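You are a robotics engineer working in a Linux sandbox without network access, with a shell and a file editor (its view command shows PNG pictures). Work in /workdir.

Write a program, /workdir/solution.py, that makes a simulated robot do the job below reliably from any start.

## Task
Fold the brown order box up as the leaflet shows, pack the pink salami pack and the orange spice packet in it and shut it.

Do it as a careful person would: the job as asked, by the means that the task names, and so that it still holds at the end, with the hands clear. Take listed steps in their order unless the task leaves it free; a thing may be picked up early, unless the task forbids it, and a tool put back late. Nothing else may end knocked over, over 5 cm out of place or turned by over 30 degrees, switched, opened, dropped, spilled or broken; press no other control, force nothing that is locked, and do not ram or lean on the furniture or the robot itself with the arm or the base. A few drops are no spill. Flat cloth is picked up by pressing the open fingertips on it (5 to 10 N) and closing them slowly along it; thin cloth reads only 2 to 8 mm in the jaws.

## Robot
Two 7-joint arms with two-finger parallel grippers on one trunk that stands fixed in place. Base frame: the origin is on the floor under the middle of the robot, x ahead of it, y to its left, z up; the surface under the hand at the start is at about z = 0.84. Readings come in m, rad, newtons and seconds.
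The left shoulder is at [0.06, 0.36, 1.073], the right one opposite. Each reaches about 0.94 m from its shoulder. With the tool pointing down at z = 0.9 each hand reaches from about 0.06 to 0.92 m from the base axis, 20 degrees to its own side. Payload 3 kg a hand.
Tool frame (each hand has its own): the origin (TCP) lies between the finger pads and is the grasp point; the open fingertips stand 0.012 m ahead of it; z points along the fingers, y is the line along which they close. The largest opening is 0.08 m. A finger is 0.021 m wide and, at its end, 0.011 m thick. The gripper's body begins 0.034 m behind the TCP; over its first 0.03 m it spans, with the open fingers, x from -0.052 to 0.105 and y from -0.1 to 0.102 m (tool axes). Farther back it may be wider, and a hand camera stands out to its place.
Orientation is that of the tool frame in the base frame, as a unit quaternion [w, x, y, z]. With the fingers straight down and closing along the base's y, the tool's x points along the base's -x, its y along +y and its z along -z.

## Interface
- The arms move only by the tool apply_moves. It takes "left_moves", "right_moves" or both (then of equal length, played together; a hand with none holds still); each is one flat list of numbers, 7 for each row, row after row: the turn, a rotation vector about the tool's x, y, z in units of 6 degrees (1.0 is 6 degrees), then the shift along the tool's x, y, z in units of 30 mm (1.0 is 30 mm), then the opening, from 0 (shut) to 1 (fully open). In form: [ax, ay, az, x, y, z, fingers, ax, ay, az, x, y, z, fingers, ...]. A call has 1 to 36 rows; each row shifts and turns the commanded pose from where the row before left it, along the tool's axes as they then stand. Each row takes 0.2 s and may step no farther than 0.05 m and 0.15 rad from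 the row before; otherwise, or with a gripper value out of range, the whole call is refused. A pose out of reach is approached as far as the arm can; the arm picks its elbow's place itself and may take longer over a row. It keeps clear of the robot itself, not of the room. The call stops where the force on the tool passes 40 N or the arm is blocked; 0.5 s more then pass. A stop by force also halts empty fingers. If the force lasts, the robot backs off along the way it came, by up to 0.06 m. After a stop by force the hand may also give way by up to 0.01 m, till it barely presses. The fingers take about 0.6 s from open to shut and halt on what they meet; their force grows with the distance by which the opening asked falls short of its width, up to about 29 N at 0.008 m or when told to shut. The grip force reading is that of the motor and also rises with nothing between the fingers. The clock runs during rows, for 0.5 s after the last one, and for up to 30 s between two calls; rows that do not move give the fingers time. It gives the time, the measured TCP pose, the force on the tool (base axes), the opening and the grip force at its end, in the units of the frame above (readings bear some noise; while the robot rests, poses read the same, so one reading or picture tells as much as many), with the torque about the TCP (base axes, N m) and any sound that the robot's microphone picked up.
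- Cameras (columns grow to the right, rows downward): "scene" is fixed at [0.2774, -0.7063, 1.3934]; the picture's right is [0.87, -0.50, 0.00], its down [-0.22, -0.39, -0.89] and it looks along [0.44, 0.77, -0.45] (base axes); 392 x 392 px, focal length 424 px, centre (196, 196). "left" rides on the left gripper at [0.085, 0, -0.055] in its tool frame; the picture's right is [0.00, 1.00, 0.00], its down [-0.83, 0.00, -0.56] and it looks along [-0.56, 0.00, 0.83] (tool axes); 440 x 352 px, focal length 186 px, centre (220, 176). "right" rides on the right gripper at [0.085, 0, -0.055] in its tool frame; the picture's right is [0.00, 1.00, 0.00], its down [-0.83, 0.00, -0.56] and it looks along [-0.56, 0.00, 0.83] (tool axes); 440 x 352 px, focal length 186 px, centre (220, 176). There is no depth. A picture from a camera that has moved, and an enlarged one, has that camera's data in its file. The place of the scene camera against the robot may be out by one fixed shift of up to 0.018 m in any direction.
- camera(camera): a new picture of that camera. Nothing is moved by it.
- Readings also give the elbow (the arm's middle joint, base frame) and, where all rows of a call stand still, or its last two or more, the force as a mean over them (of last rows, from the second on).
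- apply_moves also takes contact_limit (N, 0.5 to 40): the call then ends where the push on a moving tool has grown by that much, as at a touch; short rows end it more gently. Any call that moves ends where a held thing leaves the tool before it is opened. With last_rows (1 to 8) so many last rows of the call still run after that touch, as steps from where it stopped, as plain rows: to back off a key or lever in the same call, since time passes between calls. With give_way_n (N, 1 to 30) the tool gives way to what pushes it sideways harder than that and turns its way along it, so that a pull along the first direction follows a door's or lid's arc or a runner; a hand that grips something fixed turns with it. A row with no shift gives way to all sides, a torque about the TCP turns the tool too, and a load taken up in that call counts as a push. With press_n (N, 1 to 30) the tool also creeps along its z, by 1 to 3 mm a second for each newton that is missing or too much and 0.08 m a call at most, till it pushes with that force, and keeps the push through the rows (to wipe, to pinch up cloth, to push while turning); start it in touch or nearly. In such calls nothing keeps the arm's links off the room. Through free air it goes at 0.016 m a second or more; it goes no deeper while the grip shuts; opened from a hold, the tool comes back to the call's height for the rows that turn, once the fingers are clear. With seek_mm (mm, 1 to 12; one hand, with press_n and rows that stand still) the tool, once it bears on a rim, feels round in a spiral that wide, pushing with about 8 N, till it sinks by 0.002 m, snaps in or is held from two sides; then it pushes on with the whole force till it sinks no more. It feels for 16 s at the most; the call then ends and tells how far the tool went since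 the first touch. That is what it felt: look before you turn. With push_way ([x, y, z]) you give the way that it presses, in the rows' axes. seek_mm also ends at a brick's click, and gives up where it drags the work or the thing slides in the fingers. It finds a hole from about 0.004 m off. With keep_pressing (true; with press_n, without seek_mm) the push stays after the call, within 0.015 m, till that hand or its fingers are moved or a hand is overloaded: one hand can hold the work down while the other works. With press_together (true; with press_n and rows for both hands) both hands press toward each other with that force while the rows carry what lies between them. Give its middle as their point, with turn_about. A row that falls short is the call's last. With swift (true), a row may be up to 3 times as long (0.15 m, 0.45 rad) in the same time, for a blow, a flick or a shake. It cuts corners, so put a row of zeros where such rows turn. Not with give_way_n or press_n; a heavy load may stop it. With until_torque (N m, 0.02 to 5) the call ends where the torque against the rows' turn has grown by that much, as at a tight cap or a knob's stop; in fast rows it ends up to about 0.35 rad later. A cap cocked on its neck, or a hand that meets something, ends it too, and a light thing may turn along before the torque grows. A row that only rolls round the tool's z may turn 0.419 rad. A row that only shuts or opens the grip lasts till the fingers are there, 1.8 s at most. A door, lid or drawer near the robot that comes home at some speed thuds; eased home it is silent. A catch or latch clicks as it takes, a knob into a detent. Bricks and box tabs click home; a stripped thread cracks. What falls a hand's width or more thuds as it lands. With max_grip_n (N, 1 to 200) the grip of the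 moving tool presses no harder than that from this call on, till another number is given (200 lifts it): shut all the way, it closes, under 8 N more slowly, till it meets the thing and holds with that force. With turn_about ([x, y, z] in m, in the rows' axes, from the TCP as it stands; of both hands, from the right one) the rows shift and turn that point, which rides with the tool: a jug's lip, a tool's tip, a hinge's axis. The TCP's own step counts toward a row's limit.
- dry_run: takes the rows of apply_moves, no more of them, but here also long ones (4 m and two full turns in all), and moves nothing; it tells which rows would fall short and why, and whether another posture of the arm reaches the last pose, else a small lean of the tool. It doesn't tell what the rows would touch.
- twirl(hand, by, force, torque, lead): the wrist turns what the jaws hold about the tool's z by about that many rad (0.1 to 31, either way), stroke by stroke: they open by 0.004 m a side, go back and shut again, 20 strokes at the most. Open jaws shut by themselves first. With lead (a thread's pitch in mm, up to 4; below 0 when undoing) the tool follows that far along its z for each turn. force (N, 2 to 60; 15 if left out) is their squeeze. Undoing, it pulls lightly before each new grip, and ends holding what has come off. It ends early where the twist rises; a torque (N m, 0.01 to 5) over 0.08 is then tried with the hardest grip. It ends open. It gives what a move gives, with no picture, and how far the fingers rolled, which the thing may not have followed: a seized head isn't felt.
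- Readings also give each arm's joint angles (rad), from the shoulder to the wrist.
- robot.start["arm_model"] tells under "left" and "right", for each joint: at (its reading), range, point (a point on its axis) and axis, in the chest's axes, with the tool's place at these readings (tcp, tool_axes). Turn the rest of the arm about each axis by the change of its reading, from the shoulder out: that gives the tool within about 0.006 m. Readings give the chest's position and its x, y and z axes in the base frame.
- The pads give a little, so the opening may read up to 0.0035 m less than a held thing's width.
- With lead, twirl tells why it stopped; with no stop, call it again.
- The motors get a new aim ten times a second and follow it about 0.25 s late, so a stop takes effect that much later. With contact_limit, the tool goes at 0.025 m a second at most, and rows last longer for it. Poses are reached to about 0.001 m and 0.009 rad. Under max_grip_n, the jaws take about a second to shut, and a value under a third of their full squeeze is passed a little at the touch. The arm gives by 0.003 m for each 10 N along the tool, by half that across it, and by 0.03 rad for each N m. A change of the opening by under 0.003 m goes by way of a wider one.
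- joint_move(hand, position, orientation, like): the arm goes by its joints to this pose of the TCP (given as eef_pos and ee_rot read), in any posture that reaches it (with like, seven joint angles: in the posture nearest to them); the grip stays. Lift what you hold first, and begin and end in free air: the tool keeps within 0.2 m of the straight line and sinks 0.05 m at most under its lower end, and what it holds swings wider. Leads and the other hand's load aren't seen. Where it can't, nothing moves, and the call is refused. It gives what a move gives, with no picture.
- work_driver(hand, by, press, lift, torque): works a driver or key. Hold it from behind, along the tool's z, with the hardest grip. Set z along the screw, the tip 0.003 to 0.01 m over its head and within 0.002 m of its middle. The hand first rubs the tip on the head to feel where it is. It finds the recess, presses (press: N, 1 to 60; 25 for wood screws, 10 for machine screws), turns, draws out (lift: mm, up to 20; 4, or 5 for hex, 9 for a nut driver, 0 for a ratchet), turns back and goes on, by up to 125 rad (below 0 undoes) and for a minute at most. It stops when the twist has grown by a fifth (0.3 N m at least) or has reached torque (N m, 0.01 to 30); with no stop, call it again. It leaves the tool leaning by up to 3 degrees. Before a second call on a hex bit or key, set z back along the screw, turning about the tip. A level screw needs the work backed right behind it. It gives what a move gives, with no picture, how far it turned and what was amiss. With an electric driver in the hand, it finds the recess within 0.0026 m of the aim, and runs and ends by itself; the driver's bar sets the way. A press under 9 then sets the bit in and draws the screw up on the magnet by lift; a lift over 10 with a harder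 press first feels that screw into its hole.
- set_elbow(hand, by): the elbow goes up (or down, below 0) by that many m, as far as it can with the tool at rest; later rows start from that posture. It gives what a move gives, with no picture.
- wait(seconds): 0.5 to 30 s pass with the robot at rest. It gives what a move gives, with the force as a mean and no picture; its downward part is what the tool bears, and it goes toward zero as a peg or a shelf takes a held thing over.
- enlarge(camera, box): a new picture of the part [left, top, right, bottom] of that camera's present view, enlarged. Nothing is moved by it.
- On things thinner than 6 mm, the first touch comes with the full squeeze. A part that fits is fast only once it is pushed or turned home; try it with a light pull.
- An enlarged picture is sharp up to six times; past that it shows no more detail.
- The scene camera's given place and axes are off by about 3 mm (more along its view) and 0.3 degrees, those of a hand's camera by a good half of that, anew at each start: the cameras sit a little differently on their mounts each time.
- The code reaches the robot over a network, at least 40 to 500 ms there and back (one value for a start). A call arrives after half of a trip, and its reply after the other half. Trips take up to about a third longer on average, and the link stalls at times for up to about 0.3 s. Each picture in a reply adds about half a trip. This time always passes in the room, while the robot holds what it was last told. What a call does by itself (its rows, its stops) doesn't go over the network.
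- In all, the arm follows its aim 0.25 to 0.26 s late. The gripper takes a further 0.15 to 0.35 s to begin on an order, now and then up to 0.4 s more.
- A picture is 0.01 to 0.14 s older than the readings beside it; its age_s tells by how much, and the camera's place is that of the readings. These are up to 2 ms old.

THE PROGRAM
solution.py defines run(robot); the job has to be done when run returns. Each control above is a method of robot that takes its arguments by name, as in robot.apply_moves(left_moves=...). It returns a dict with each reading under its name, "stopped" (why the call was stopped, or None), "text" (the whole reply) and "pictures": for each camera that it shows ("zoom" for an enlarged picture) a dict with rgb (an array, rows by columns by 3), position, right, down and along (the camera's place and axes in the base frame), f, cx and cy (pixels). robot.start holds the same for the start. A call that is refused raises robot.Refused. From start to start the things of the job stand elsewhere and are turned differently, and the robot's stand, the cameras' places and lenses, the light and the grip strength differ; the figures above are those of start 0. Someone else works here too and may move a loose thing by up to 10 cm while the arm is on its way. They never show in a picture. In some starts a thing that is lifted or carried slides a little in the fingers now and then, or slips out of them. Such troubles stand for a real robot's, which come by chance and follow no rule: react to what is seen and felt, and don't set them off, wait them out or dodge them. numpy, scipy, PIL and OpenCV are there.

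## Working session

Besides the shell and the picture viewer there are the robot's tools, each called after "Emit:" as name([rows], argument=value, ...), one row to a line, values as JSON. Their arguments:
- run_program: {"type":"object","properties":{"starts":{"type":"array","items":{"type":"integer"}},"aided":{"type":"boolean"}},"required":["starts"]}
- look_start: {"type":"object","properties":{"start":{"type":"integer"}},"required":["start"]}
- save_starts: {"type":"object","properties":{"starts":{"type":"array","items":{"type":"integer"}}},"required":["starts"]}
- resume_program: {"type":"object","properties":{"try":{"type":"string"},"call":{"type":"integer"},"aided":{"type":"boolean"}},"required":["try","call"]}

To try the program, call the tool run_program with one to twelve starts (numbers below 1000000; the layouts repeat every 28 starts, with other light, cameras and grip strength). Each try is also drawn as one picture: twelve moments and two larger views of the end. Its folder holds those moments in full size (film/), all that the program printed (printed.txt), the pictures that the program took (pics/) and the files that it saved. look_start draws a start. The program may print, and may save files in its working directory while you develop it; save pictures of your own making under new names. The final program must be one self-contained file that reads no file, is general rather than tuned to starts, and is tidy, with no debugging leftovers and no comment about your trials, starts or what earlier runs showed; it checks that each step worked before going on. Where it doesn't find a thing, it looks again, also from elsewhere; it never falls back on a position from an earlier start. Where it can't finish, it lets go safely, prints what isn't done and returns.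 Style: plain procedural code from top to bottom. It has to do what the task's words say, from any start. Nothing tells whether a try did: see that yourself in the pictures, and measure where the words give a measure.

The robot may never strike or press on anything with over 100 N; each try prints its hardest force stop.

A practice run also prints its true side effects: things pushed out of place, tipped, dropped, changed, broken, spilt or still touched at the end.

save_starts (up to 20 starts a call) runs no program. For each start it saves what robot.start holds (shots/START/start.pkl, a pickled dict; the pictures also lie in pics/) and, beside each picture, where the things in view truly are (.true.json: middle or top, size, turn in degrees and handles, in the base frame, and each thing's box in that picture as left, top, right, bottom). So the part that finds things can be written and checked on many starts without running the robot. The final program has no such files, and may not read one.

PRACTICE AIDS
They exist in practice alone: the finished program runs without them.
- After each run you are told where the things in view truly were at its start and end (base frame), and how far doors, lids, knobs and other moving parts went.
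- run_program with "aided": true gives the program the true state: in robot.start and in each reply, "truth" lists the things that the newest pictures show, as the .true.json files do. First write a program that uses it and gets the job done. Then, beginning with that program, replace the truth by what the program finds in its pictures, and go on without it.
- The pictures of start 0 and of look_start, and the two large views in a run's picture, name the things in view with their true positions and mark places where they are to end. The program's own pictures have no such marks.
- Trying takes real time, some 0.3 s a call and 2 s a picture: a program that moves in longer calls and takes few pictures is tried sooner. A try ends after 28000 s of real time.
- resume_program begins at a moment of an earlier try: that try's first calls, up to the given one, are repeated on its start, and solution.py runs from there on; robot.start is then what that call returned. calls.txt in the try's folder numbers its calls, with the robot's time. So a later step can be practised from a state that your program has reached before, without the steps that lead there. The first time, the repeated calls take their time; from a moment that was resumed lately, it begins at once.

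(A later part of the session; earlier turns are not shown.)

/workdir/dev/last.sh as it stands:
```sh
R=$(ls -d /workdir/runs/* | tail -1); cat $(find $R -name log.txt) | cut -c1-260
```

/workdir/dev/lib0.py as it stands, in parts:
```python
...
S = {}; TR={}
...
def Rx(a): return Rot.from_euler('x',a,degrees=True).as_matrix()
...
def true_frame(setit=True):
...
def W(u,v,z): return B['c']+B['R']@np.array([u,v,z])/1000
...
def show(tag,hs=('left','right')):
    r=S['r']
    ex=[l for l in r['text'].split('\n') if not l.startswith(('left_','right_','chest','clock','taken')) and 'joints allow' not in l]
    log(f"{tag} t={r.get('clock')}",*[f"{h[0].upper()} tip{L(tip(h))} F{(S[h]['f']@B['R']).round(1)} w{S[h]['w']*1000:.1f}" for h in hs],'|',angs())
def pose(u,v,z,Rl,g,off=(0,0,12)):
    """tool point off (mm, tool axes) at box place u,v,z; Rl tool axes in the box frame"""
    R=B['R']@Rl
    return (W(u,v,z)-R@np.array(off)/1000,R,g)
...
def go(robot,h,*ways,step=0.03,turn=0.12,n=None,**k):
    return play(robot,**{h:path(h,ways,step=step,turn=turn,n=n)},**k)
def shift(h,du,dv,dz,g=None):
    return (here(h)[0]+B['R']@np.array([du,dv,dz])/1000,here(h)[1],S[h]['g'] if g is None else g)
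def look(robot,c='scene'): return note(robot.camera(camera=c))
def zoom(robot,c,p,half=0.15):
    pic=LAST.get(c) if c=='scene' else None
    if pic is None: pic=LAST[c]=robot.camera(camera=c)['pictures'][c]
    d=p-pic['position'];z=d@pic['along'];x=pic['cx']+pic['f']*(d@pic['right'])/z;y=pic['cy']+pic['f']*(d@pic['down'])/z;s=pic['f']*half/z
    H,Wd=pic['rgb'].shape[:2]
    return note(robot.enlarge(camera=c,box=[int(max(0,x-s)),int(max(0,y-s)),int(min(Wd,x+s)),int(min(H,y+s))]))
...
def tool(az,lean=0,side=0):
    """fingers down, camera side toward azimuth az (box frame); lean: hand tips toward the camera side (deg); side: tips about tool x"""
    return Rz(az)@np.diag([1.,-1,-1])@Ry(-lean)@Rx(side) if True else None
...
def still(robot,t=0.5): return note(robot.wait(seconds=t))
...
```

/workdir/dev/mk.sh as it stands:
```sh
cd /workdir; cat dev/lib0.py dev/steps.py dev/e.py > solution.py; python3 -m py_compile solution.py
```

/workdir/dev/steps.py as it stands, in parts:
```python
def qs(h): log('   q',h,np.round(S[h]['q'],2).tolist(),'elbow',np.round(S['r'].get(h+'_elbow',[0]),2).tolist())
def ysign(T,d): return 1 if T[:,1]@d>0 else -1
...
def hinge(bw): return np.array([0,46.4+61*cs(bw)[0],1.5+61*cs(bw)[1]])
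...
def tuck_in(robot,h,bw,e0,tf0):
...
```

```bash
cd /workdir; cat dev/steps.py; echo ------; cat dev/e.py; echo -----; cat dev/e_back.py
```

```text
def qs(h): log('   q',h,np.round(S[h]['q'],2).tolist(),'elbow',np.round(S['r'].get(h+'_elbow',[0]),2).tolist())
def ysign(T,d): return 1 if T[:,1]@d>0 else -1
def chain_pose(bw,l,tf,g,u=-45,deep=12,up=0,pitch=0):
    p=np.array([46.4,1.5+up])+61*np.array(cs(bw))+89.7*np.array(cs(bw+l))+(54-deep)*np.array(cs(bw+l+tf))
    return pose(u,p[0],p[1],Rx(bw+l+tf+pitch-90)@tool(180),g,(0,0,0))
def front_pose(s,a,lean,g=0,r=50,up=0,u=62):
    c,si=cs(a);return pose(s*u,-46.4-r*c,1.5+up+r*si,Rx(90-a)@tool(90-90*s,lean=lean),g,(0,0,0))
def front_wall(robot):
    p=front_pose(1,0,0,.5)
    jmove(robot,'right',back_off(p,70,120),[.91,.74,.26,2.08,-2.06,1.57,1.19])
    go(robot,'right',back_off(p,70),step=.04); go(robot,'right',p,step=0.015); grip(robot,'right',0); look(robot); show('pinched',['right']); qs('right')
    play(robot,right=[front_pose(1,a,0) for a in list(np.linspace(0,104,19)[1:])+[96,88]]); look(robot); show('up',['right']); qs('right')
    B['c']=B['c']+[.025,0,0]; go(robot,'right',front_pose(1,88,0,up=.5),step=0.015); look(robot); true_frame(); show('carried',['right'])
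    p=front_pose(-1,88,30,.4)
    go(robot,'left',back_off(p,60,60),back_off(p,50),step=.04); go(robot,'left',p,step=.015); grip(robot,'left',0); look(robot); show('both'); qs('left')
    grip(robot,'right',.6); press(robot,'left',12,8); go(robot,'right',back_off(here('right'),50),shift('right',90,-20,100)); look(robot); true_frame(); show('held')
def back_ear(robot,s,h,bw,ln=(28,28,25,18,15),top=76,z0=46):
    def corner(e,b,yaw,lean,gap=0,g=1):
        T=tool(-90+s*yaw,lean=lean); out=42.6*cs(e)[1]
        return pose(s*(84.9+42.6*cs(e)[0]),46.4+42*cs(b)[0]-out*cs(b)[1],1.5+42*cs(b)[1]+out*cs(b)[0],T,g,(3,(14+40*g+gap)*ysign(T,[-s,0,0]),4))
    p=corner(0,bw,45,ln[0],10)
    go(robot,h,back_off(p,70,30),back_off(p,40),step=0.04); go(robot,h,p,step=0.015); look(robot); show('at ear',[h]); qs(h)
    for w in ((0,bw,45,ln[0],-2),(12,top,42,ln[1],-2),(30,top,25,ln[2],-2),(55,(top+bw)/2,5,ln[3],0)):
        go(robot,h,corner(*w),step=0.006,turn=.08); look(robot); show(' corner %d'%w[0],[h])
    T=tool(-90,lean=ln[4]); tl=cs(bw)[0]/cs(bw)[1]
    St=lambda a,d,z=z0:pose(s*a,44.9+z*tl-d,z,T,.8,(-9,(32+14)*ysign(T,[-s,0,0]),12))
    for a,d in ((92,14),(75,11),(60,10),(92,10)):
        go(robot,h,St(a,d),step=0.008); look(robot); show(' stroke %d'%a,[h])
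    go(robot,h,St(105,10),back_off(St(105,10),60),step=0.02); qs(h)
def front_ear(robot,s,h,fw):
    T=tool(-90); dv=-36*cs(fw)[0]
    Fr=lambda a,v,z=36:pose(s*a,v+dv,z,T,.6,(9,(24+14)*ysign(T,[-s,0,0]),12))
    go(robot,h,Fr(102,-76,100),Fr(102,-76),step=0.03); look(robot); show('at front ear',[h])
    for a,v in ((102,-36),(62,-36),(92,-36)):
        go(robot,h,Fr(a,v),step=0.008); look(robot); show(' front %d'%a,[h])
    go(robot,h,Fr(110,-36),Fr(130,-30,70)); look(robot); show('ears done'); qs(h)
def side_lift(robot,s,h):
    T=tool(-90); sy=ysign(T,[-s,0,0]); off=(0,14*sy,12)
    P=lambda a,z,g=0:pose(s*a,-24,z,T,g,(0,(14+40*g)*sy,12))
    go(robot,h,P(224,40),step=.04); go(robot,h,P(224,6)); exact(robot,h,P(224,1.3))
    n=np.array([-s,0,0.])
    for i in range(3):
        pplay(robot,h,[here(h)]*7,6,n); show('edge %.1f'%(s*pt(h,off)[0]),[h])
        if -Fb(h)@n>4: break
    arc=lambda t:np.array([s*(152+64*cs(t)[0]),0,64*cs(t)[1]+min(9,t*.45)])
    for a0,a in ((0,12),(12,28),(28,45)):
        p=here(h); pplay(robot,h,[(p[0]+B['R']@(arc(t)-arc(a0))/1000,p[1],0) for t in np.linspace(a0,a,7)[1:]],6,Ry(-s*(a0+5))@n); look(robot); show('  %d'%a,[h])
    p=here(h); play(robot,**{h:[(p[0]+B['R']@(arc(t)-arc(45))/1000,p[1],0) for t in (38,30,22)]}); go(robot,h,shift(h,s*15,0,0)); look(robot); show('let go',[h])
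def side_raise(robot,s,h):
    T=Ry(s*20)@tool(-90); sy=ysign(T,[s,0,0])
    Q=lambda a,z,g=1:pose(s*a,-22,z,T,g,(0,40*g*sy,12))
    go(robot,h,Q(232,60),Q(230,7),Q(214,7),step=.02); look(robot); show('behind',[h])
    arc=[Q(88.3+r*cs(t)[0]-4,r*cs(t)[1]-11,np.interp(t,(40,90),(1,.5))) for t in np.arange(10,91,4) for r in [np.interp(t,(8,30),(128,123))]]
    play(robot,**{h:arc[:8]}); look(robot); show('  40',[h])
    play(robot,**{h:arc[8:]}); look(robot); show('  90',[h])
    over=[Q(88+48*cs(t)[0],63+48*cs(t)[1],.5) for t in range(100,171,10)]
    play(robot,**{h:over[:4]}); look(robot); show('  130',[h])
    play(robot,**{h:over[4:]}); look(robot); show('  170',[h])
    go(robot,h,Q(52,92,.5),Q(100,102,.5),Q(160,100,.5),step=.012); look(robot); show('let go',[h])
VS=-15
def side_roll(robot,s,h,lean=10,VS=-15):
    T=tool(-90,lean=lean); sy=ysign(T,[-s,0,0]); n='L' if s<0 else 'R'
    I=lambda a,z,g=.8:pose(s*a,VS,z,T,g,(0,40*g*sy,12))
    go(robot,h,back_off(here(h),0,40),I(190,135),I(190,94),step=.03)
    go(robot,h,*[I(*w) for w in ((150,94,.8),(110,97,.8),(75,92,.8),(63,78,.8),(61,60,.8),(61,60,.6),(61,58,.4),(61,52,.4))],step=.008); look(robot); show(' roll',[h])
    go(robot,h,I(62,40,.38),I(64,28,.35),I(68,26,.3),step=.006); look(robot); show(' down',[h])
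    go(robot,h,pose(s*85,VS,26,T,0),n=5,max_grip_n=200); look(robot); show('squeezed'); log(S[h]['gf']); qs(h)
def back_up(robot,G):
    C['left']=meas('left'); go(robot,'left',shift('left',0,0,0)); grip(robot,'left',.6); look(robot); show('L open')
    go(robot,'left',back_off(here('left'),50),shift('left',-60,0,190),step=.04); look(robot); show('L up',['left'])
    T=tool(180,lean=20); sy=ysign(T,[0,1,0])
    Q=lambda a,r=204,g=.6,d=0:pose(-45,46.4+r*cs(a)[0]+d,1.5+r*cs(a)[1],T,g,(0,40*g*sy,0))
    go(robot,'left',Q(75,260),Q(54,240,d=0),Q(54,204,d=22),step=.04); look(robot); show('behind',['left']); qs('left')
    for a0,a in ((54,70),(70,85),(85,90),(90,93)):
        play(robot,left=[Q(t,203) for t in np.linspace(a0,a,7)]); look(robot); show('  %d'%a,['left'])
def click(robot,s,h):
    T=tool(-90,lean=10)
    play(robot,**{h:[here(h)]*4},max_grip_n=5); look(robot); show('eased',[h])
    for f in (12,20,30):
        pplay(robot,h,[here(h)]*7,f,[0,0,-1]); look(robot); show('press %d'%f,[h])
def front_over(robot):
    H=tool(180,lean=25)
    go(robot,'left',pose(-135,0,90,H,.8),pose(-135,0,30,H,.8),step=.04); hold(robot,'left',-135,0,H,.8,(9,0,12),24); qs('left')
    play(robot,right=[front_pose(1,a,0) for a in (80,72,64,58)]); grip(robot,'right',.5); go(robot,'right',back_off(here('right'),40)); look(robot); show('released',['right']); qs('right')
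    T=tool(-90); P=lambda a,r=50,d=0:pose(25,-46.4-r*cs(a)[0]-1.5*cs(a)[1]-d,1.5+r*cs(a)[1]-1.5*cs(a)[0],T,0,(-9,0,12))
    go(robot,'right',shift('right',0,0,40),P(75,120,30),P(52,50,20),step=.03); look(robot); show('before',['right']); qs('right')
    for a0,a in ((52,100),(100,130),(130,140),(140,150),(150,158),(158,166),(166,130),(130,80)):
        play(robot,right=[P(t) for t in np.linspace(a0,a,int(abs(a-a0)/5)+3)]); look(robot); show('  %d'%a,['right'])
    go(robot,'right',P(75,50,10),P(85,120,10)); look(robot); show('off')
def front_hold(robot,s,h,lean=30,u=62):
    """hand h pinches the standing front wall at side s and presses it down"""
    p=front_pose(s,85,lean,.4,u=u)
    go(robot,h,back_off(p,60,60),back_off(p,50),step=.04); go(robot,h,p,step=.015); grip(robot,h,0); look(robot); show('pinch'); qs(h)
    go(robot,h,front_pose(s,88,lean,0,u=u)); press(robot,h,12,8); look(robot); true_frame(); show('held')
def hinge(bw): return np.array([0,46.4+61*cs(bw)[0],1.5+61*cs(bw)[1]])
def top_hold(robot,s,h,force=18):
    T=tool(90-90*s,lean=35); P=lambda z,a=90:pose(s*a,-15,z,T,.5,(3,0,12))
    go(robot,h,P(130,130),P(80),step=.04); go(robot,h,P(66),step=.01); press(robot,h,force,8); look(robot); true_frame(); show('top hold',[h]); qs(h)
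def lid_wing(robot,s,h,bw,e0):
    H=hinge(bw); out=90-90*s
    T=tool(out,lean=45); sy=ysign(T,[0,1,0])
    Q=lambda a,v,z,g=1,T=T:pose(s*a,v,z,T,g,(0,40*g*sy,12))
    v0=H[1]+67*cs(e0)[0]; z0=H[2]+67*cs(e0)[1]-30
    go(robot,h,Q(170,v0,z0+90),Q(150,v0,z0+10),step=.04); go(robot,h,Q(112,v0,z0),step=.015); look(robot); show('under',[h]); qs(h)
    play(robot,**{h:[Q(112-8*t,H[1]+14+(v0-H[1]-14)*(1-t),z0+(H[2]+44-z0)*np.sin(t*np.pi/2),1-.6*t) for t in np.linspace(0,1,9)[1:]]}); look(robot); show('upright',[h])
    def Wg(e,th,g=0,be=52,d=37,r=53):
        R=Rx(e)@Ry(-s*th); p=H+Rx(e)@[s*77,r,0]+R@[s*d,0,0]
        return pose(*p,R@Rx(-90)@tool(out,lean=be),g,(0,0,0))
    go(robot,h,Wg(78,0,.3),step=.01); grip(robot,h,0,max_grip_n=200); look(robot); show('pinched',[h]); qs(h)
    for t0,t1 in ((0,.4),(.4,1)):
        play(robot,**{h:[Wg(np.interp(t,(0,.4,1),(78,48,55)),90*t) for t in np.linspace(t0,t1,9)[1:]]}); look(robot); show('  turned',[h]); qs(h)
    T=Ry(s*18)@tool(-90,lean=15); sy=ysign(T,[s,0,0])
    def I(e,th,d=38,r=48,g=.7):
        p=H+Rx(e)@([s*77,r,0]+Ry(-s*th)@[s*d,0,-1.5]); return pose(*p,T,g,(0,40*g*sy,12))
    grip(robot,h,.15); look(robot); show('open',[h])
    for w in ((48,90,30,48,.3),(40,105,32),(28,125,36),(15,145,40),(5,165,41),(0,172,41),(12,150,38),(25,120,35),(32,85,35)):
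        go(robot,h,I(*w),step=.006); look(robot); show('  iron %d %d'%w[:2],[h])
    qs(h); go(robot,h,I(35,75,40),I(35,80,80),shift(h,s*80,-30,80)); look(robot); show('wing done')
def lid_tuck(robot,h,bw,e0):
    H=hinge(bw); T=tool(180,lean=10); sy=ysign(T,[0,1,0])
    Q=lambda e,r=138,g=.6,d=0:pose(*(H+Rx(e)@[-10,r,0]+[0,d+1.5,0]),T,g,(0,40*g*sy,0))
    go(robot,h,Q(60,210),Q(e0,175,d=0),Q(e0-5,144,d=10),step=.04); look(robot); show('behind',[h]); qs(h)
    play(robot,**{h:[Q(e,np.interp(e,(e0,85),(138,132)),np.interp(e,(55,85),(.6,.3))) for e in np.linspace(e0-5,85,11)]}); look(robot); show('raised',[h])
    def K(e,tf,g=0): return pose(*(H+Rx(e)@[-10,89.7,0]+Rx(e+tf)@[0,44,0]),Rx(e+tf-90)@T,g,(0,0,0))
    go(robot,h,K(85,3,.3),step=.01); grip(robot,h,0); look(robot); show('pinched',[h])
    play(robot,**{h:[K(85-70*t,3+97*t) for t in np.linspace(0,1,15)[1:]]}); look(robot); show('folded',[h]); qs(h)
    def I(e,tf,d,g,tilt=5):
        R=Rx(tilt)@T; return pose(*(H+Rx(e)@[-10,89.7,0]+Rx(e+tf)@[0,d,-1.5]),R,g,(0,40*g*sy,12))
    grip(robot,h,.15); look(robot); show('open',[h])
    for w in ((15,100,34,.4,18),(10,115,38,1,8),(3,135,42,1,0),(-4,155,44,1,0),(-10,172,45,1,0),(3,150,42,1),(15,120,40,1),(25,90,38,1),(28,75,45,1)):
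        go(robot,h,I(*w),step=.006); look(robot); show('  iron %d %d'%w[:2],[h])
    qs(h); go(robot,h,shift(h,0,10,45)); look(robot); show('tuck done')
def shut(robot,h,bw,e0):
    H=hinge(bw); T=tool(180,lean=10); sy=ysign(T,[0,-1,0])
    def Q(e,r,n=-1.5,H=H): return pose(*(H+Rx(e)@[-10,r,n]),T,0,(0,11*sy,12))
    go(robot,h,Q(e0+15,160,-10),Q(e0-3,125,0),Q(e0-8,96,-3),step=.02); look(robot); show('behind',[h]); qs(h)
    for e,r in ((60,88),(90,82),(105,78),(115,76),(125,75),(133,75),(140,75),(146,75),(152,75),(160,75),(170,75),(177,75),(181,75)):
        go(robot,h,Q(e,r,H=hinge(np.interp(e,(60,180),(bw,90)))),step=.006); look(robot); show('  shut %d'%e,[h])
    go(robot,h,shift(h,0,0,15),step=.003); look(robot); show('lifted',[h])
    go(robot,h,shift(h,0,0,60),step=.01); look(robot); show('lifted',[h])
def tuck_in(robot,h,bw,e0,tf0):
    H=hinge(bw); T0=tool(180); sy=ysign(T0,[0,1,0]); U=np.array([-10,0,0])
    def V(e,tf,d,phi,w=None,lift=0):
        F=H+U+Rx(e)@[0,89.7,0]+Rx(e+tf)@[0,d,-1.5-lift]; n=Rx(e)@[0,0,-1]; y=Rx(phi)@[0,1,0]
        if w is None: w=((H+U-F)@n+1.5)/(y@n)
        w=min(80,w); V.r=(F+w*y-H)@Rx(e)@[0,1,0]
        return pose(*F,Rx(phi)@T0,w/80,(0,-w/2*sy,12))
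    go(robot,h,V(e0,tf0,40,0,80,40),V(e0,tf0,40,0,80,8),step=.02); look(robot); show('over',[h]); qs(h)
    for w in ((e0,75,38,0,80),(e0,95,36,4,80),(138,111,34,10),(146,112,32,14),(154,110,32,14)):
        go(robot,h,V(*w),step=.005); look(robot); show('  V %d %d'%w[:2],[h])
    r=V.r; log(r); qs(h)
    Q=lambda e,phi:pose(*(H+U+Rx(e)@[0,r,-1.5]),Rx(phi)@T0,1,(0,40*sy,12))
    for w in ((156,4),(165,0),(173,0),(178,0),(182,0),(186,0)):
        go(robot,h,Q(*w),step=.005,turn=.04); look(robot); show('  down %d'%w[0],[h])
    go(robot,h,shift(h,0,0,10),step=.003); look(robot); show('lifted',[h])
    go(robot,h,shift(h,0,0,60),step=.01); look(robot); show('lifted',[h])
------
def main(robot):
    look(robot); true_frame()
    S['left']['g']=0; S['right']['g']=.5; show('start')
    go(robot,'left',shift('left',0,0,40,1))
    tuck_in(robot,'left',91,136,54)
    go(robot,'left',shift('left',-120,0,100))
    C['right']=meas('right'); go(robot,'right',shift('right',0,0,10),shift('right',80,0,100)); still(robot,3); look(robot); show('end')
    zoom(robot,'scene',W(0,0,40),.12)
-----
def chain_pose(bw,l,tf,g,u=-45,deep=12,up=0,pitch=0):
    p=np.array([46.4,1.5+up])+61*np.array(cs(bw))+89.7*np.array(cs(bw+l))+(54-deep)*np.array(cs(bw+l+tf))
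    return pose(u,p[0],p[1],Rx(bw+l+tf+pitch-90)@tool(180),g,(0,0,0))
def back_wall(robot):
    n=np.array([.33,-.944,0]); E=np.array([-100,181.8,0])
    T=tool(199); sy=1 if (T[:,1]@n)>0 else -1; off=(0,14*sy,12)
    P=lambda d,z,a=0:pose(E[0]+n[0]*d,46.4+(E[1]-46.4)*cs(a)[0]+n[1]*d,z+(E[1]-46.4)*cs(a)[1],T,0,off)
    go(robot,'left',P(-8,60),step=0.045)
    H=tool(-90,lean=25)
    go(robot,'right',pose(60,-20,120,H,0),pose(-30,0,40,H,0),step=0.045)
    hold(robot,'right',-30,0,H,0,(9,0,12),24)
    go(robot,'left',P(-8,6),step=0.02); exact(robot,'left',P(-8,.7))
    go(robot,'left',P(6,.7),contact_limit=2,step=0.002); d=(pt('left',off)-E)@n; show('edge %.1f'%d)
    pplay(robot,'left',[here('left')]*5,8,n)
    for a0,a in ((0,14),(14,42)):
        q=here('left')[0]-P(0,0,a0)[0]
        pplay(robot,'left',[(P(0,0,t)[0]+q,)+P(0,0,t)[1:] for t in np.linspace(a0,a,13)[1:]],8,Rx(a0+5)@n); look(robot); show('  %d'%a,['left'])
    q=here('left')[0]-P(0,0,42)[0]
    play(robot,left=[(P(0,0,t)[0]+q*(t/42),)+P(0,0,t)[1:] for t in np.linspace(42,14,9)[1:]]+[P(-4,0,12),P(-10,0,12),P(-25,20,12),P(-30,50,12)]); look(robot); show('let go')
    go(robot,'right',pose(-30,0,14,H,0,(9,0,12)),pose(60,0,14,H,0,(9,0,12))); hold(robot,'right',60,0,H,0,(9,0,12),24)
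    T=Rx(-20)@tool(180); sy=1 if (T[:,1]@[0,1,0])>0 else -1
    Q=lambda a,r=204,g=1:pose(-45,46.4+r*cs(a)[0],r*cs(a)[1],T,g,(0,40*g*sy,0))
    go(robot,'left',Q(25,235),Q(12,216),Q(4.5,210)); show('behind',['left'])
    play(robot,left=[Q(t) for t in np.arange(4.5,45,3)]); look(robot); show('  45',['left'])
    play(robot,left=[Q(t,204,np.interp(t,(50,75),(1,.3))) for t in np.arange(48,85,4)]); look(robot); show('  84',['left'])
    go(robot,'left',Q(88,195,.3),n=2); look(robot); show('deep',['left'])
    go(robot,'left',chain_pose(90,12,4,.3,deep=9),n=5); look(robot); show('aligned',['left'])
    grip(robot,'left',0); look(robot); show('pinched')
    go(robot,'right',shift('right',0,-10,15),shift('right',90,-40,50),shift('right',200,-80,130),step=0.04); look(robot); show('R away')
    for a0,a,f in ((90,110,(12,10)),(110,130,(10,6)),(130,148,(5,0)),(148,120,(3,0)),(120,81,(3,0))):
        play(robot,left=[chain_pose(t,*f,0,deep=9,up=1) for t in np.linspace(a0,a,int(abs(a-a0)/5)+2)[1:]]); look(robot); show('  %d'%a,['left'])
    c0,a0=B['c'].copy(),np.degrees(np.arctan2(B['R'][1,0],B['R'][0,0])); ps=[]
    for t in np.linspace(0,1,12)[1:]:
        B['c']=c0+(np.array([.553,.18,.84])-c0)*t; B['R']=Rz(a0+(-90-a0)*t); ps.append(chain_pose(81,3,0,0,deep=9,up=1))
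    play(robot,left=ps); look(robot); show('dragged',['left'])
    grip(robot,'left',.7); go(robot,'left',chain_pose(81,3,0,.7,deep=-40),shift('left',-200,-40,70)); look(robot); show('released',[])
def run(robot):
    note(robot.start); look(robot); true_frame()
    back_wall(robot)
```

```bash
cd /workdir; python3 - <<'E'
s=open('dev/steps.py').read()
i=s.index('def tuck_in')
s=s[:i]+'''def tuck_in(robot,h,bw,e0,tf0):
    T0=tool(180); sy=ysign(T0,[0,1,0]); U=np.array([-10,0,0])
    def V(b,e,tf,d,lift=0):
        F=hinge(b)+U+Rx(e)@[0,89.7,0]+Rx(e+tf)@[0,d,-1.5-lift]
        return pose(*F,T0,1,(0,-40*sy,12))
    go(robot,h,V(bw,e0,tf0,38,40),V(bw,e0,tf0,38,8),step=.02); look(robot); show('over',[h]); qs(h)
    for w in ((bw,e0,75,37),(bw,e0,92,36),(85,e0,100,36),(81,138,108,35),(81,146,106,35),(81,152,104,34),(82,156,102,32)):
        go(robot,h,V(*w),step=.005); look(robot); show('  V %d %d %d'%w[:3],[h])
    zoom(robot,'scene',W(0,0,60),.1)
    go(robot,h,shift(h,0,-12,2),step=.004); look(robot); show('released',[h])
    go(robot,h,shift(h,0,0,60)); look(robot); show('up',[h])
    Q=lambda z:pose(-10,-15,z,T0,0)
    go(robot,h,Q(125),Q(100)); 
    for z in (90,80,72,67,64,62,60):
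        go(robot,h,Q(z),step=.004); look(robot); show('  down %d'%z,[h])
    go(robot,h,shift(h,0,0,10),step=.003); look(robot); show('lifted',[h])
    go(robot,h,shift(h,0,0,60),step=.01); look(robot); show('lifted',[h])
'''
open('dev/steps.py','w').write(s)
E
sh dev/mk.sh; cat dev/l.sh
```

```text
sh /workdir/dev/last.sh | sed -E 's/[LR][BF]E=(8[89]|9[01]) //g;s/[LR]OW=(89|90) //g;s/t=None//;s/[LR]IW=(9[0-9]|10[0-2]) //g;s/tilt 0//;s/  +/ /g' | cut -c1-200
```

Emit:
resume_program(try="051_start14", call=463, aided=true)

```text
start 14: the program ran to its end; ended at 510 s after 48 calls; force stops 0; side effects: none; picture: runs/053_start14/film.png
truly, at the start (base frame, m): brown order box middle [0.607, 0.181, 0.841], turned -86.0 degrees; pink salami pack middle [0.621, -0.201, 0.853], turned -22.0 degrees; brown order box inside top [0.611, 0.181, 0.843], turned -86.0 degrees; orange spice packet middle [0.662, -0.13, 0.852], turned -31.0 degrees; small steel tray middle [0.639, -0.165, 0.846], turned -26.0 degrees; brown order box right inner wall middle [0.619, -0.004, 0.841], turned to -0.0 degrees (shut 90.0, open 0.0); brown order box right wall top middle [0.617, 0.028, 0.841], turned to -0.0 degrees (shut 90.0, open 0.0); brown order box right front ear middle [0.539, 0.071, 0.841], turned to -0.0 degrees (shut 90.0, open 0.0); brown order box left front ear middle [0.525, 0.281, 0.841], turned to -0.0 degrees (shut 90.0, open 0.0); brown order box right outer wall middle [0.615, 0.062, 0.841], turned to -0.0 degrees (shut 90.0, open 0.0); brown order box left outer wall middle [0.599, 0.3, 0.841], turned to -0.0 degrees (shut 90.0, open 0.0); brown order box front wall middle [0.531, 0.176, 0.841], turned to 0.0 degrees (shut 90.0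, open 0.0); brown order box left wall top middle [0.597, 0.334, 0.841], turned to -0.0 degrees (shut 90.0, open 0.0); brown order box left inner wall middle [0.595, 0.366, 0.841], turned to -0.0 degrees (shut 90.0, open 0.0); brown order box right back ear middle [0.689, 0.081, 0.841], turned to 0.0 degrees (shut 90.0, open 0.0); brown order box left back ear middle [0.676, 0.291, 0.841], turned to 0.0 degrees (shut 90.0, open 0.0)
truly, at the end (base frame, m): brown order box middle [0.586, 0.182, 0.841], turned -90.0 degrees; pink salami pack middle [0.621, -0.201, 0.853], turned -22.0 degrees; orange spice packet middle [0.662, -0.13, 0.852], turned -31.0 degrees; brown order box right wall top middle [0.586, 0.097, 0.903], turned to 80.3 degrees (shut 90.0, open 0.0); brown order box right outer wall middle [0.586, 0.093, 0.872], turned to 89.6 degrees (shut 90.0, open 0.0); brown order box right inner wall middle [0.586, 0.1, 0.874], turned to 99.0 degrees (shut 90.0, open 0.0); brown order box right back ear middle [0.617, 0.097, 0.873], turned to 89.3 degrees (shut 90.0, open 0.0); brown order box left wall top middle [0.586, 0.267, 0.903], turned to 80.6 degrees (shut 90.0, open 0.0); brown order box lid middle [0.597, 0.182, 0.902], turned to 98.9 degrees (shut 90.0, open 0.0); brown order box left lid wing middle [0.598, 0.256, 0.88], turned to 96.5 degrees (shut 90.0, open 0.0); brown order box left inner wall middle [0.586, 0.263, 0.874], turned to 98.6 degrees (shut 90.0, open 0.0); brown order box left outer wall middle [0.586, 0.27, 0.872], turned to 89.6 degrees (shut 90.0, open 0.0); brown order box left back ear middle [0.618, 0.267, 0.873], turned to 89.3 degrees (shut 90.0, open 0.0); brown order box tuck flap middle [0.548, 0.182, 0.876], turned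 to 79.7 degrees (shut 90.0, open 0.0); brown order box front wall middle [0.54, 0.182, 0.872], turned to 90.5 degrees (shut 90.0, open 0.0); brown order box back wall middle [0.637, 0.182, 0.872], turned to 80.7 degrees (shut 90.0, open 0.0)
truly, parts that move: brown order box right inner wall turns from 90 (shut) to 0 (open) degrees: -0 at the start, -0 to 99 on the way, 99 at the end; brown order box right wall top turns from 90 (shut) to 0 (open) degrees: -0 at the start, -0 to 80.5 on the way, 80.3 at the end; brown order box right front ear turns from 90 (shut) to 0 (open) degrees: -0 at the start, -0 to -0 on the way, -0 at the end; brown order box left front ear turns from 90 (shut) to 0 (open) degrees: -0 at the start, -0 to -0 on the way, -0 at the end; brown order box right outer wall turns from 90 (shut) to 0 (open) degrees: -0 at the start, -0 to 90.4 on the way, 89.6 at the end; brown order box left outer wall turns from 90 (shut) to 0 (open) degrees: -0 at the start, -0 to 89.6 on the way, 89.6 at the end; brown order box front wall turns from 90 (shut) to 0 (open) degrees: 0 at the start, 0 to 91.3 on the way, 90.5 at the end; brown order box left wall top turns from 90 (shut) to 0 (open) degrees: -0 at the start, -0 to 80.7 on the way, 80.6 at the end
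```

```bash
cd /workdir; sh dev/l.sh; ls runs/053_start14/pics | tail -5; tail -50 runs/053_start14/calls.txt | cut -c1-150 | tail -22
```

```text
start L tip[ -9.5 -18.5 130.8] F[ 0.7 0.5 -0.4] w0.0 R tip[ 92. -12.1 60.4] F[ 1.4 -1.9 18.1] w40.1 | BW=91 FW=91 LLW=97 LWT=81 L=45 RLW=98 RWT=80 TF=54 | box [0.4 0.4 1. ] yaw -87.0 
over L tip[-10.1 -18.7 128.1] F[-0.4 -0.2 0.5] w79.7 | BW=91 FW=91 LLW=97 LWT=81 L=45 RLW=98 RWT=80 TF=54 | box [0.4 0.4 1. ] yaw -87.0 
 q left [0.27, 0.06, 0.05, 2.25, 0.0, 0.83, -1.19] elbow [0]
 V 91 136 75 L tip[ -9.8 -12. 107. ] F[ 0.6 -1. 0.8] w79.5 | BW=91 FW=91 LLW=97 LWT=81 L=46 RLW=98 RWT=80 TF=73 | box [0.4 0.4 1. ] yaw -87.0 
 V 91 136 92 L tip[-9.6 -5.5 99.2] F[-0.4 -1.4 1.3] w79.5 | BW=91 FW=91 LLW=97 LWT=81 L=47 RLW=98 RWT=80 TF=88 | box [0.4 0.4 1. ] yaw -87.0 
 V 85 136 100 L tip[-9.9 5.3 95.8] F[ 0.4 -1. 1.1] w79.6 | BW=84 FW=91 LLW=97 LWT=81 L=56 RLW=98 RWT=80 TF=93 | box [0.4 0.4 1. ] yaw -87.0 
 V 81 138 108 L tip[-9.8 12.5 89.9] F[ 0.4 -1.8 1.3] w80.1 | BW=81 FW=91 LLW=97 LWT=81 L=60 RLW=98 RWT=80 TF=104 | box [0.4 0.4 1. ] yaw -87.0 
 V 81 146 106 L tip[-9.6 8.7 78.8] F[-1.1 -2.5 0.1] w79.9 | BW=81 FW=91 LLW=97 LWT=81 L=67 RLW=98 RWT=80 TF=102 | box [0.5 1.4 1. ] yaw -87.0 
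 V 81 152 104 L tip[-9.9 6.9 70.9] F[-0.5 -1.9 0.4] w79.9 | BW=81 FW=91 LLW=97 LWT=81 L=72 RLW=98 RWT=80 TF=101 | box [0.5 1.4 1. ] yaw -87.0 
 V 82 156 102 L tip[-9.9 5.1 68.8] F[ 1.2 -1.1 4.4] w79.8 | BW=81 FW=91 LLW=97 LWT=81 L=74 RLW=98 RWT=80 TF=98 | box [0.5 1.4 1. ] yaw -87.0 
released L tip[-10.5 -5.7 69.9] F[-0.3 3. 3.5] w79.9 | BW=88 FW=91 LLW=97 LWT=81 L=67 RLW=98 RWT=80 TF=104 | box [-0.6 -0.6 1. ] yaw -86.0 
up L tip[-11.1 -7.2 128.5] F[ 0.7 -0.3 0.3] w79.4 | BW=88 FW=91 LLW=97 LWT=81 L=67 RLW=98 RWT=80 TF=104 | box [-0.7 -1.6 2. ] yaw -86.0 
 down 90 L tip[ -9.1 -15.2 90.1] F[ 0.5 -1.5 1.6] w0.1 | BW=80 FW=90 LLW=96 LWT=81 L=82 RLW=98 RWT=80 TF=92 | box [-1.2 7.5 1. ] yaw -90.0 
 down 80 L tip[ -9.6 -15.5 80.4] F[ 1.3 -2.6 2.1] w0.1 | BW=80 FW=90 LLW=96 LWT=81 L=88 RLW=98 RWT=80 TF=89 | box [-1.2 7.5 1. ] yaw -90.0 
 down 72 L tip[ -9.7 -15.3 71.7] F[-0.1 0.1 1.5] w0.1 | BW=80 FW=90 LLW=96 LWT=81 L=94 RLW=98 RWT=80 TF=84 | box [-1.2 7.5 1. ] yaw -90.0 
 down 67 L tip[ -9.1 -14.7 66.5] F[-0.3 0. 0.4] w0.1 | BW=81 FW=90 LLW=96 LWT=81 L=97 RLW=98 RWT=80 TF=81 | box [-1.2 7.5 1. ] yaw -90.0 
 down 64 L tip[ -9.2 -14.7 63.9] F[-0.1 0.1 1.4] w0.1 | BW=81 FW=90 LLW=96 LWT=81 L=99 RLW=98 RWT=80 TF=80 | box [-1.2 7.5 1. ] yaw -90.0 
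 down 62 L tip[ -9.5 -14.7 61.7] F[0.3 0.7 2. ] w0.1 | BW=81 FW=90 LLW=96 LWT=81 L=100 RLW=98 RWT=80 TF=78 | box [-1.2 7.5 1. ] yaw -90.0 
 down 60 L tip[ -9.4 -15.1 60.3] F[0. 0.9 0.5] w0.1 | BW=81 FW=90 LLW=96 LWT=81 L=102 RLW=98 RWT=80 TF=77 | box [-1.2 7.5 1. ] yaw -90.0 
lifted L tip[ -9.7 -15.7 69.6] F[ 0.2 0.1 -0.4] w0.1 | BW=81 FW=90 LLW=96 LWT=81 L=99 RLW=98 RWT=80 TF=80 | box [-1.2 7.5 1. ] yaw -90.0 
lifted L tip[ -9.5 -15. 129.2] F[-0.3 -0.1 0.9] w0.1 | BW=81 FW=90 LLW=96 LWT=81 L=99 RLW=98 RWT=80 TF=80 | box [-1.2 7.5 1. ] yaw -90.0 
end L tip[-129.9 -14.3 229.2] F[-0. -0. 0.1] w0.1 R tip[171.9 -9.6 149.5] F[ 0.1 0. -0.1] w40.3 | BW=81 FW=90 LLW=96 LWT=81 L=99 RLW=98 RWT=80 TF=80 | box [-1.2 7.5 1. ] yaw -90.0 
565_scene.png
569_scene.json
569_scene.png
570_zoom.json
570_zoom.png
490 493.7 s camera
491 494.9 s apply_moves
492 495.0 s camera
493 496.2 s apply_moves
494 496.2 s camera
495 497.2 s apply_moves
496 497.3 s camera
497 498.1 s apply_moves
498 498.1 s camera
499 498.9 s apply_moves
500 499.0 s camera
501 499.8 s apply_moves
502 499.8 s camera
503 501.2 s apply_moves
504 501.3 s camera
505 503.1 s apply_moves
506 503.1 s camera
507 504.9 s apply_moves
508 506.7 s apply_moves
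509 510.2 s wait
510 510.3 s camera
511 510.4 s enlarge
```

View /workdir/runs/053_start14/film.png

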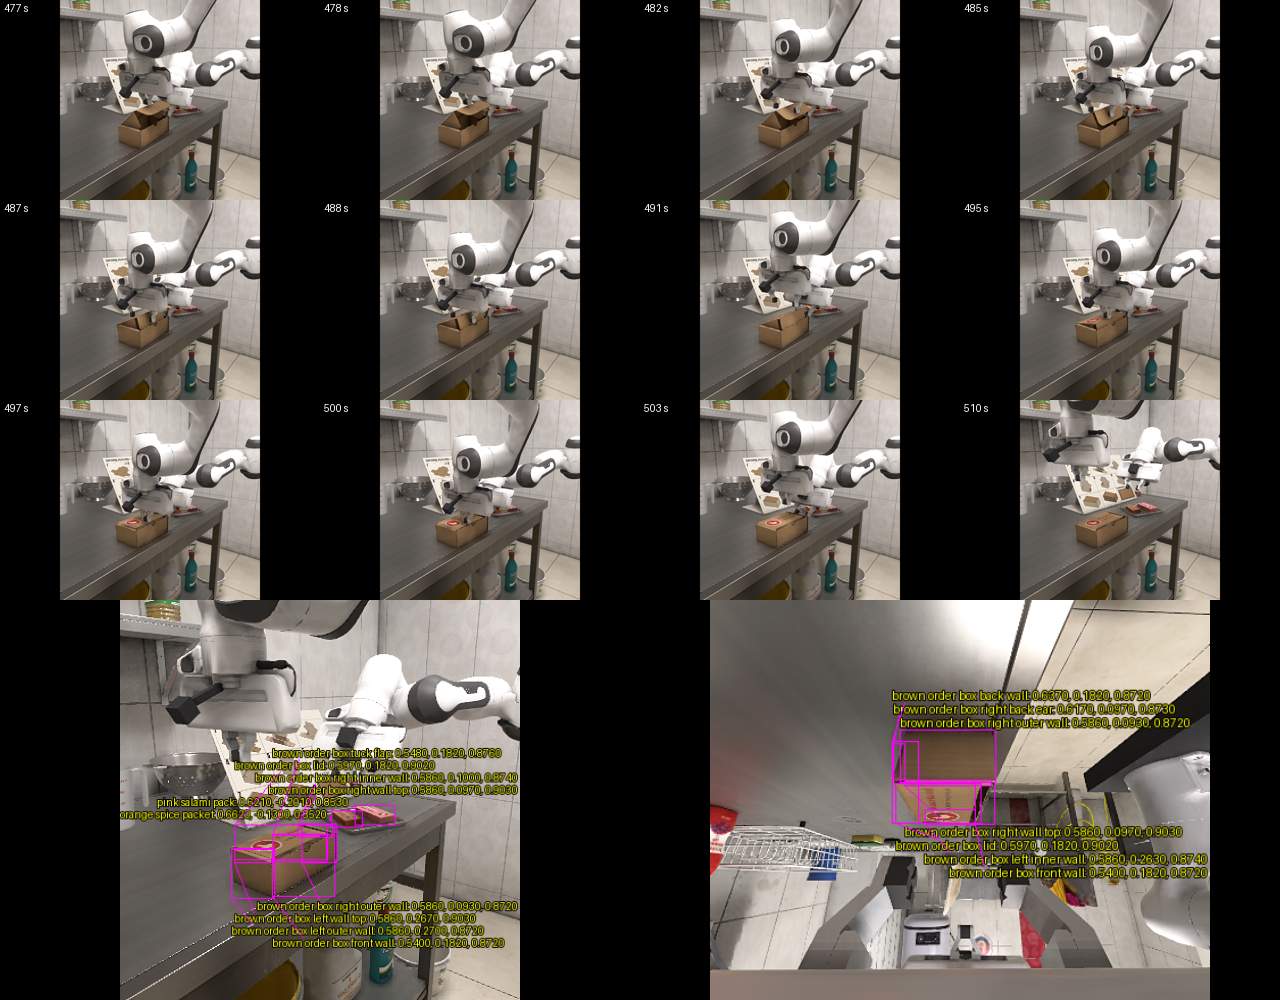

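```bash
cd /workdir; sed -n 480,490p runs/053_start14/calls.txt
cat > dev/e.py <<'E'
def main(robot):
    look(robot); true_frame(); h='left'
    S['left']['g']=1; S['right']['g']=.5; show('start')
    T0=tool(180); sy=ysign(T0,[0,1,0])
    Q=lambda e,b,up=0:pose(*(hinge(b)+[-10,0,up]+Rx(e)@[0,72,-1.5]),T0,0,(0,-11*sy,12))
    go(robot,h,Q(155,88,25),n=4); go(robot,h,Q(155,88,4))
    for e,b in ((160,89),(166,90),(172,91),(177,91),(180,91),(182,91),(185,92),(188,92)):
        go(robot,h,Q(e,b),step=.004); look(robot); show('  down %d'%e,[h])
    go(robot,h,shift(h,0,0,12),step=.003); look(robot); show('lifted',[h])
    go(robot,h,shift(h,0,0,60),step=.01); still(robot,5); look(robot); show('lifted',[h])
    zoom(robot,'scene',W(0,0,40),.12)
E
sh dev/mk.sh
```

```text
480 488.3 s apply_moves
481 488.3 s camera
482 488.4 s camera
483 488.5 s enlarge
484 489.9 s apply_moves
485 489.9 s camera
486 490.9 s apply_moves
487 491.0 s camera
488 492.5 s apply_moves
489 493.7 s apply_moves
490 493.7 s camera
```

Emit:
resume_program(try="053_start14", call=487, aided=true)

```text
start 14: the program ran to its end; ended at 510 s after 26 calls; force stops 0; side effects: order right side is still touched; order right roll is still touched; picture: runs/054_start14/film.png
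truly, at the start (base frame, m): brown order box middle [0.607, 0.181, 0.841], turned -86.0 degrees; pink salami pack middle [0.621, -0.201, 0.853], turned -22.0 degrees; brown order box inside top [0.611, 0.181, 0.843], turned -86.0 degrees; orange spice packet middle [0.662, -0.13, 0.852], turned -31.0 degrees; small steel tray middle [0.639, -0.165, 0.846], turned -26.0 degrees; brown order box right inner wall middle [0.619, -0.004, 0.841], turned to -0.0 degrees (shut 90.0, open 0.0); brown order box right wall top middle [0.617, 0.028, 0.841], turned to -0.0 degrees (shut 90.0, open 0.0); brown order box right front ear middle [0.539, 0.071, 0.841], turned to -0.0 degrees (shut 90.0, open 0.0); brown order box left front ear middle [0.525, 0.281, 0.841], turned to -0.0 degrees (shut 90.0, open 0.0); brown order box right outer wall middle [0.615, 0.062, 0.841], turned to -0.0 degrees (shut 90.0, open 0.0); brown order box left outer wall middle [0.599, 0.3, 0.841], turned to -0.0 degrees (shut 90.0, open 0.0); brown order box front wall middle [0.531, 0.176, 0.841], turned to 0.0 degrees (shut 90.0, open 0.0); brown order box left wall top middle [0.597, 0.334, 0.841], turned to -0.0 degrees (shut 90.0, open 0.0); brown order box left inner wall middle [0.595, 0.366, 0.841], turned to -0.0 degrees (shut 90.0, open 0.0); brown order box right back ear middle [0.689, 0.081, 0.841], turned to 0.0 degrees (shut 90.0, open 0.0); brown order box left back ear middle [0.676, 0.291, 0.841], turned to 0.0 degrees (shut 90.0, open 0.0)
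truly, at the end (base frame, m): brown order box middle [0.577, 0.182, 0.842], turned -86.0 degrees; pink salami pack middle [0.621, -0.201, 0.853], turned -22.0 degrees; orange spice packet middle [0.662, -0.13, 0.852], turned -31.0 degrees; brown order box right wall top middle [0.584, 0.097, 0.903], turned to 80.5 degrees (shut 90.0, open 0.0); brown order box right outer wall middle [0.584, 0.094, 0.872], turned to 90.0 degrees (shut 90.0, open 0.0); brown order box right inner wall middle [0.584, 0.101, 0.874], turned to 98.8 degrees (shut 90.0, open 0.0); brown order box lid middle [0.58, 0.182, 0.9], turned to 94.3 degrees (shut 90.0, open 0.0); brown order box left wall top middle [0.571, 0.267, 0.903], turned to 80.7 degrees (shut 90.0, open 0.0); brown order box tuck flap middle [0.535, 0.179, 0.871], turned to 85.0 degrees (shut 90.0, open 0.0); brown order box front wall middle [0.531, 0.178, 0.872], turned to 91.0 degrees (shut 90.0, open 0.0); brown order box left lid wing middle [0.576, 0.257, 0.878], turned to 96.6 degrees (shut 90.0, open 0.0); brown order box back wall middle [0.624, 0.186, 0.872], turned to 88.5 degrees (shut 90.0, open 0.0); brown order box left inner wall middle [0.571, 0.263, 0.874], turned to 98.6 degrees (shut 90.0, open 0.0); brown order box left outer wall middle [0.57, 0.27, 0.872], turned to 89.6 degrees (shut 90.0, open 0.0); small steel tray middle [0.639, -0.165, 0.846], turned -26.0 degrees; order box leaflet middle [0.896, -0.153, 0.973], turned -95.0 degrees
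truly, parts that move: brown order box right inner wall turns from 90 (shut) to 0 (open) degrees: -0 at the start, -0 to 98.8 on the way, 98.8 at the end; brown order box right wall top turns from 90 (shut) to 0 (open) degrees: -0 at the start, -0 to 80.5 on the way, 80.5 at the end; brown order box right front ear turns from 90 (shut) to 0 (open) degrees: -0 at the start, -0 to -0 on the way, -0 at the end; brown order box left front ear turns from 90 (shut) to 0 (open) degrees: -0 at the start, -0 to -0 on the way, -0 at the end; brown order box right outer wall turns from 90 (shut) to 0 (open) degrees: -0 at the start, -0 to 90.4 on the way, 90 at the end; brown order box left outer wall turns from 90 (shut) to 0 (open) degrees: -0 at the start, -0 to 89.6 on the way, 89.6 at the end; brown order box front wall turns from 90 (shut) to 0 (open) degrees: 0 at the start, 0 to 91.3 on the way, 91 at the end; brown order box left wall top turns from 90 (shut) to 0 (open) degrees: -0 at the start, -0 to 80.7 on the way, 80.7 at the end
```

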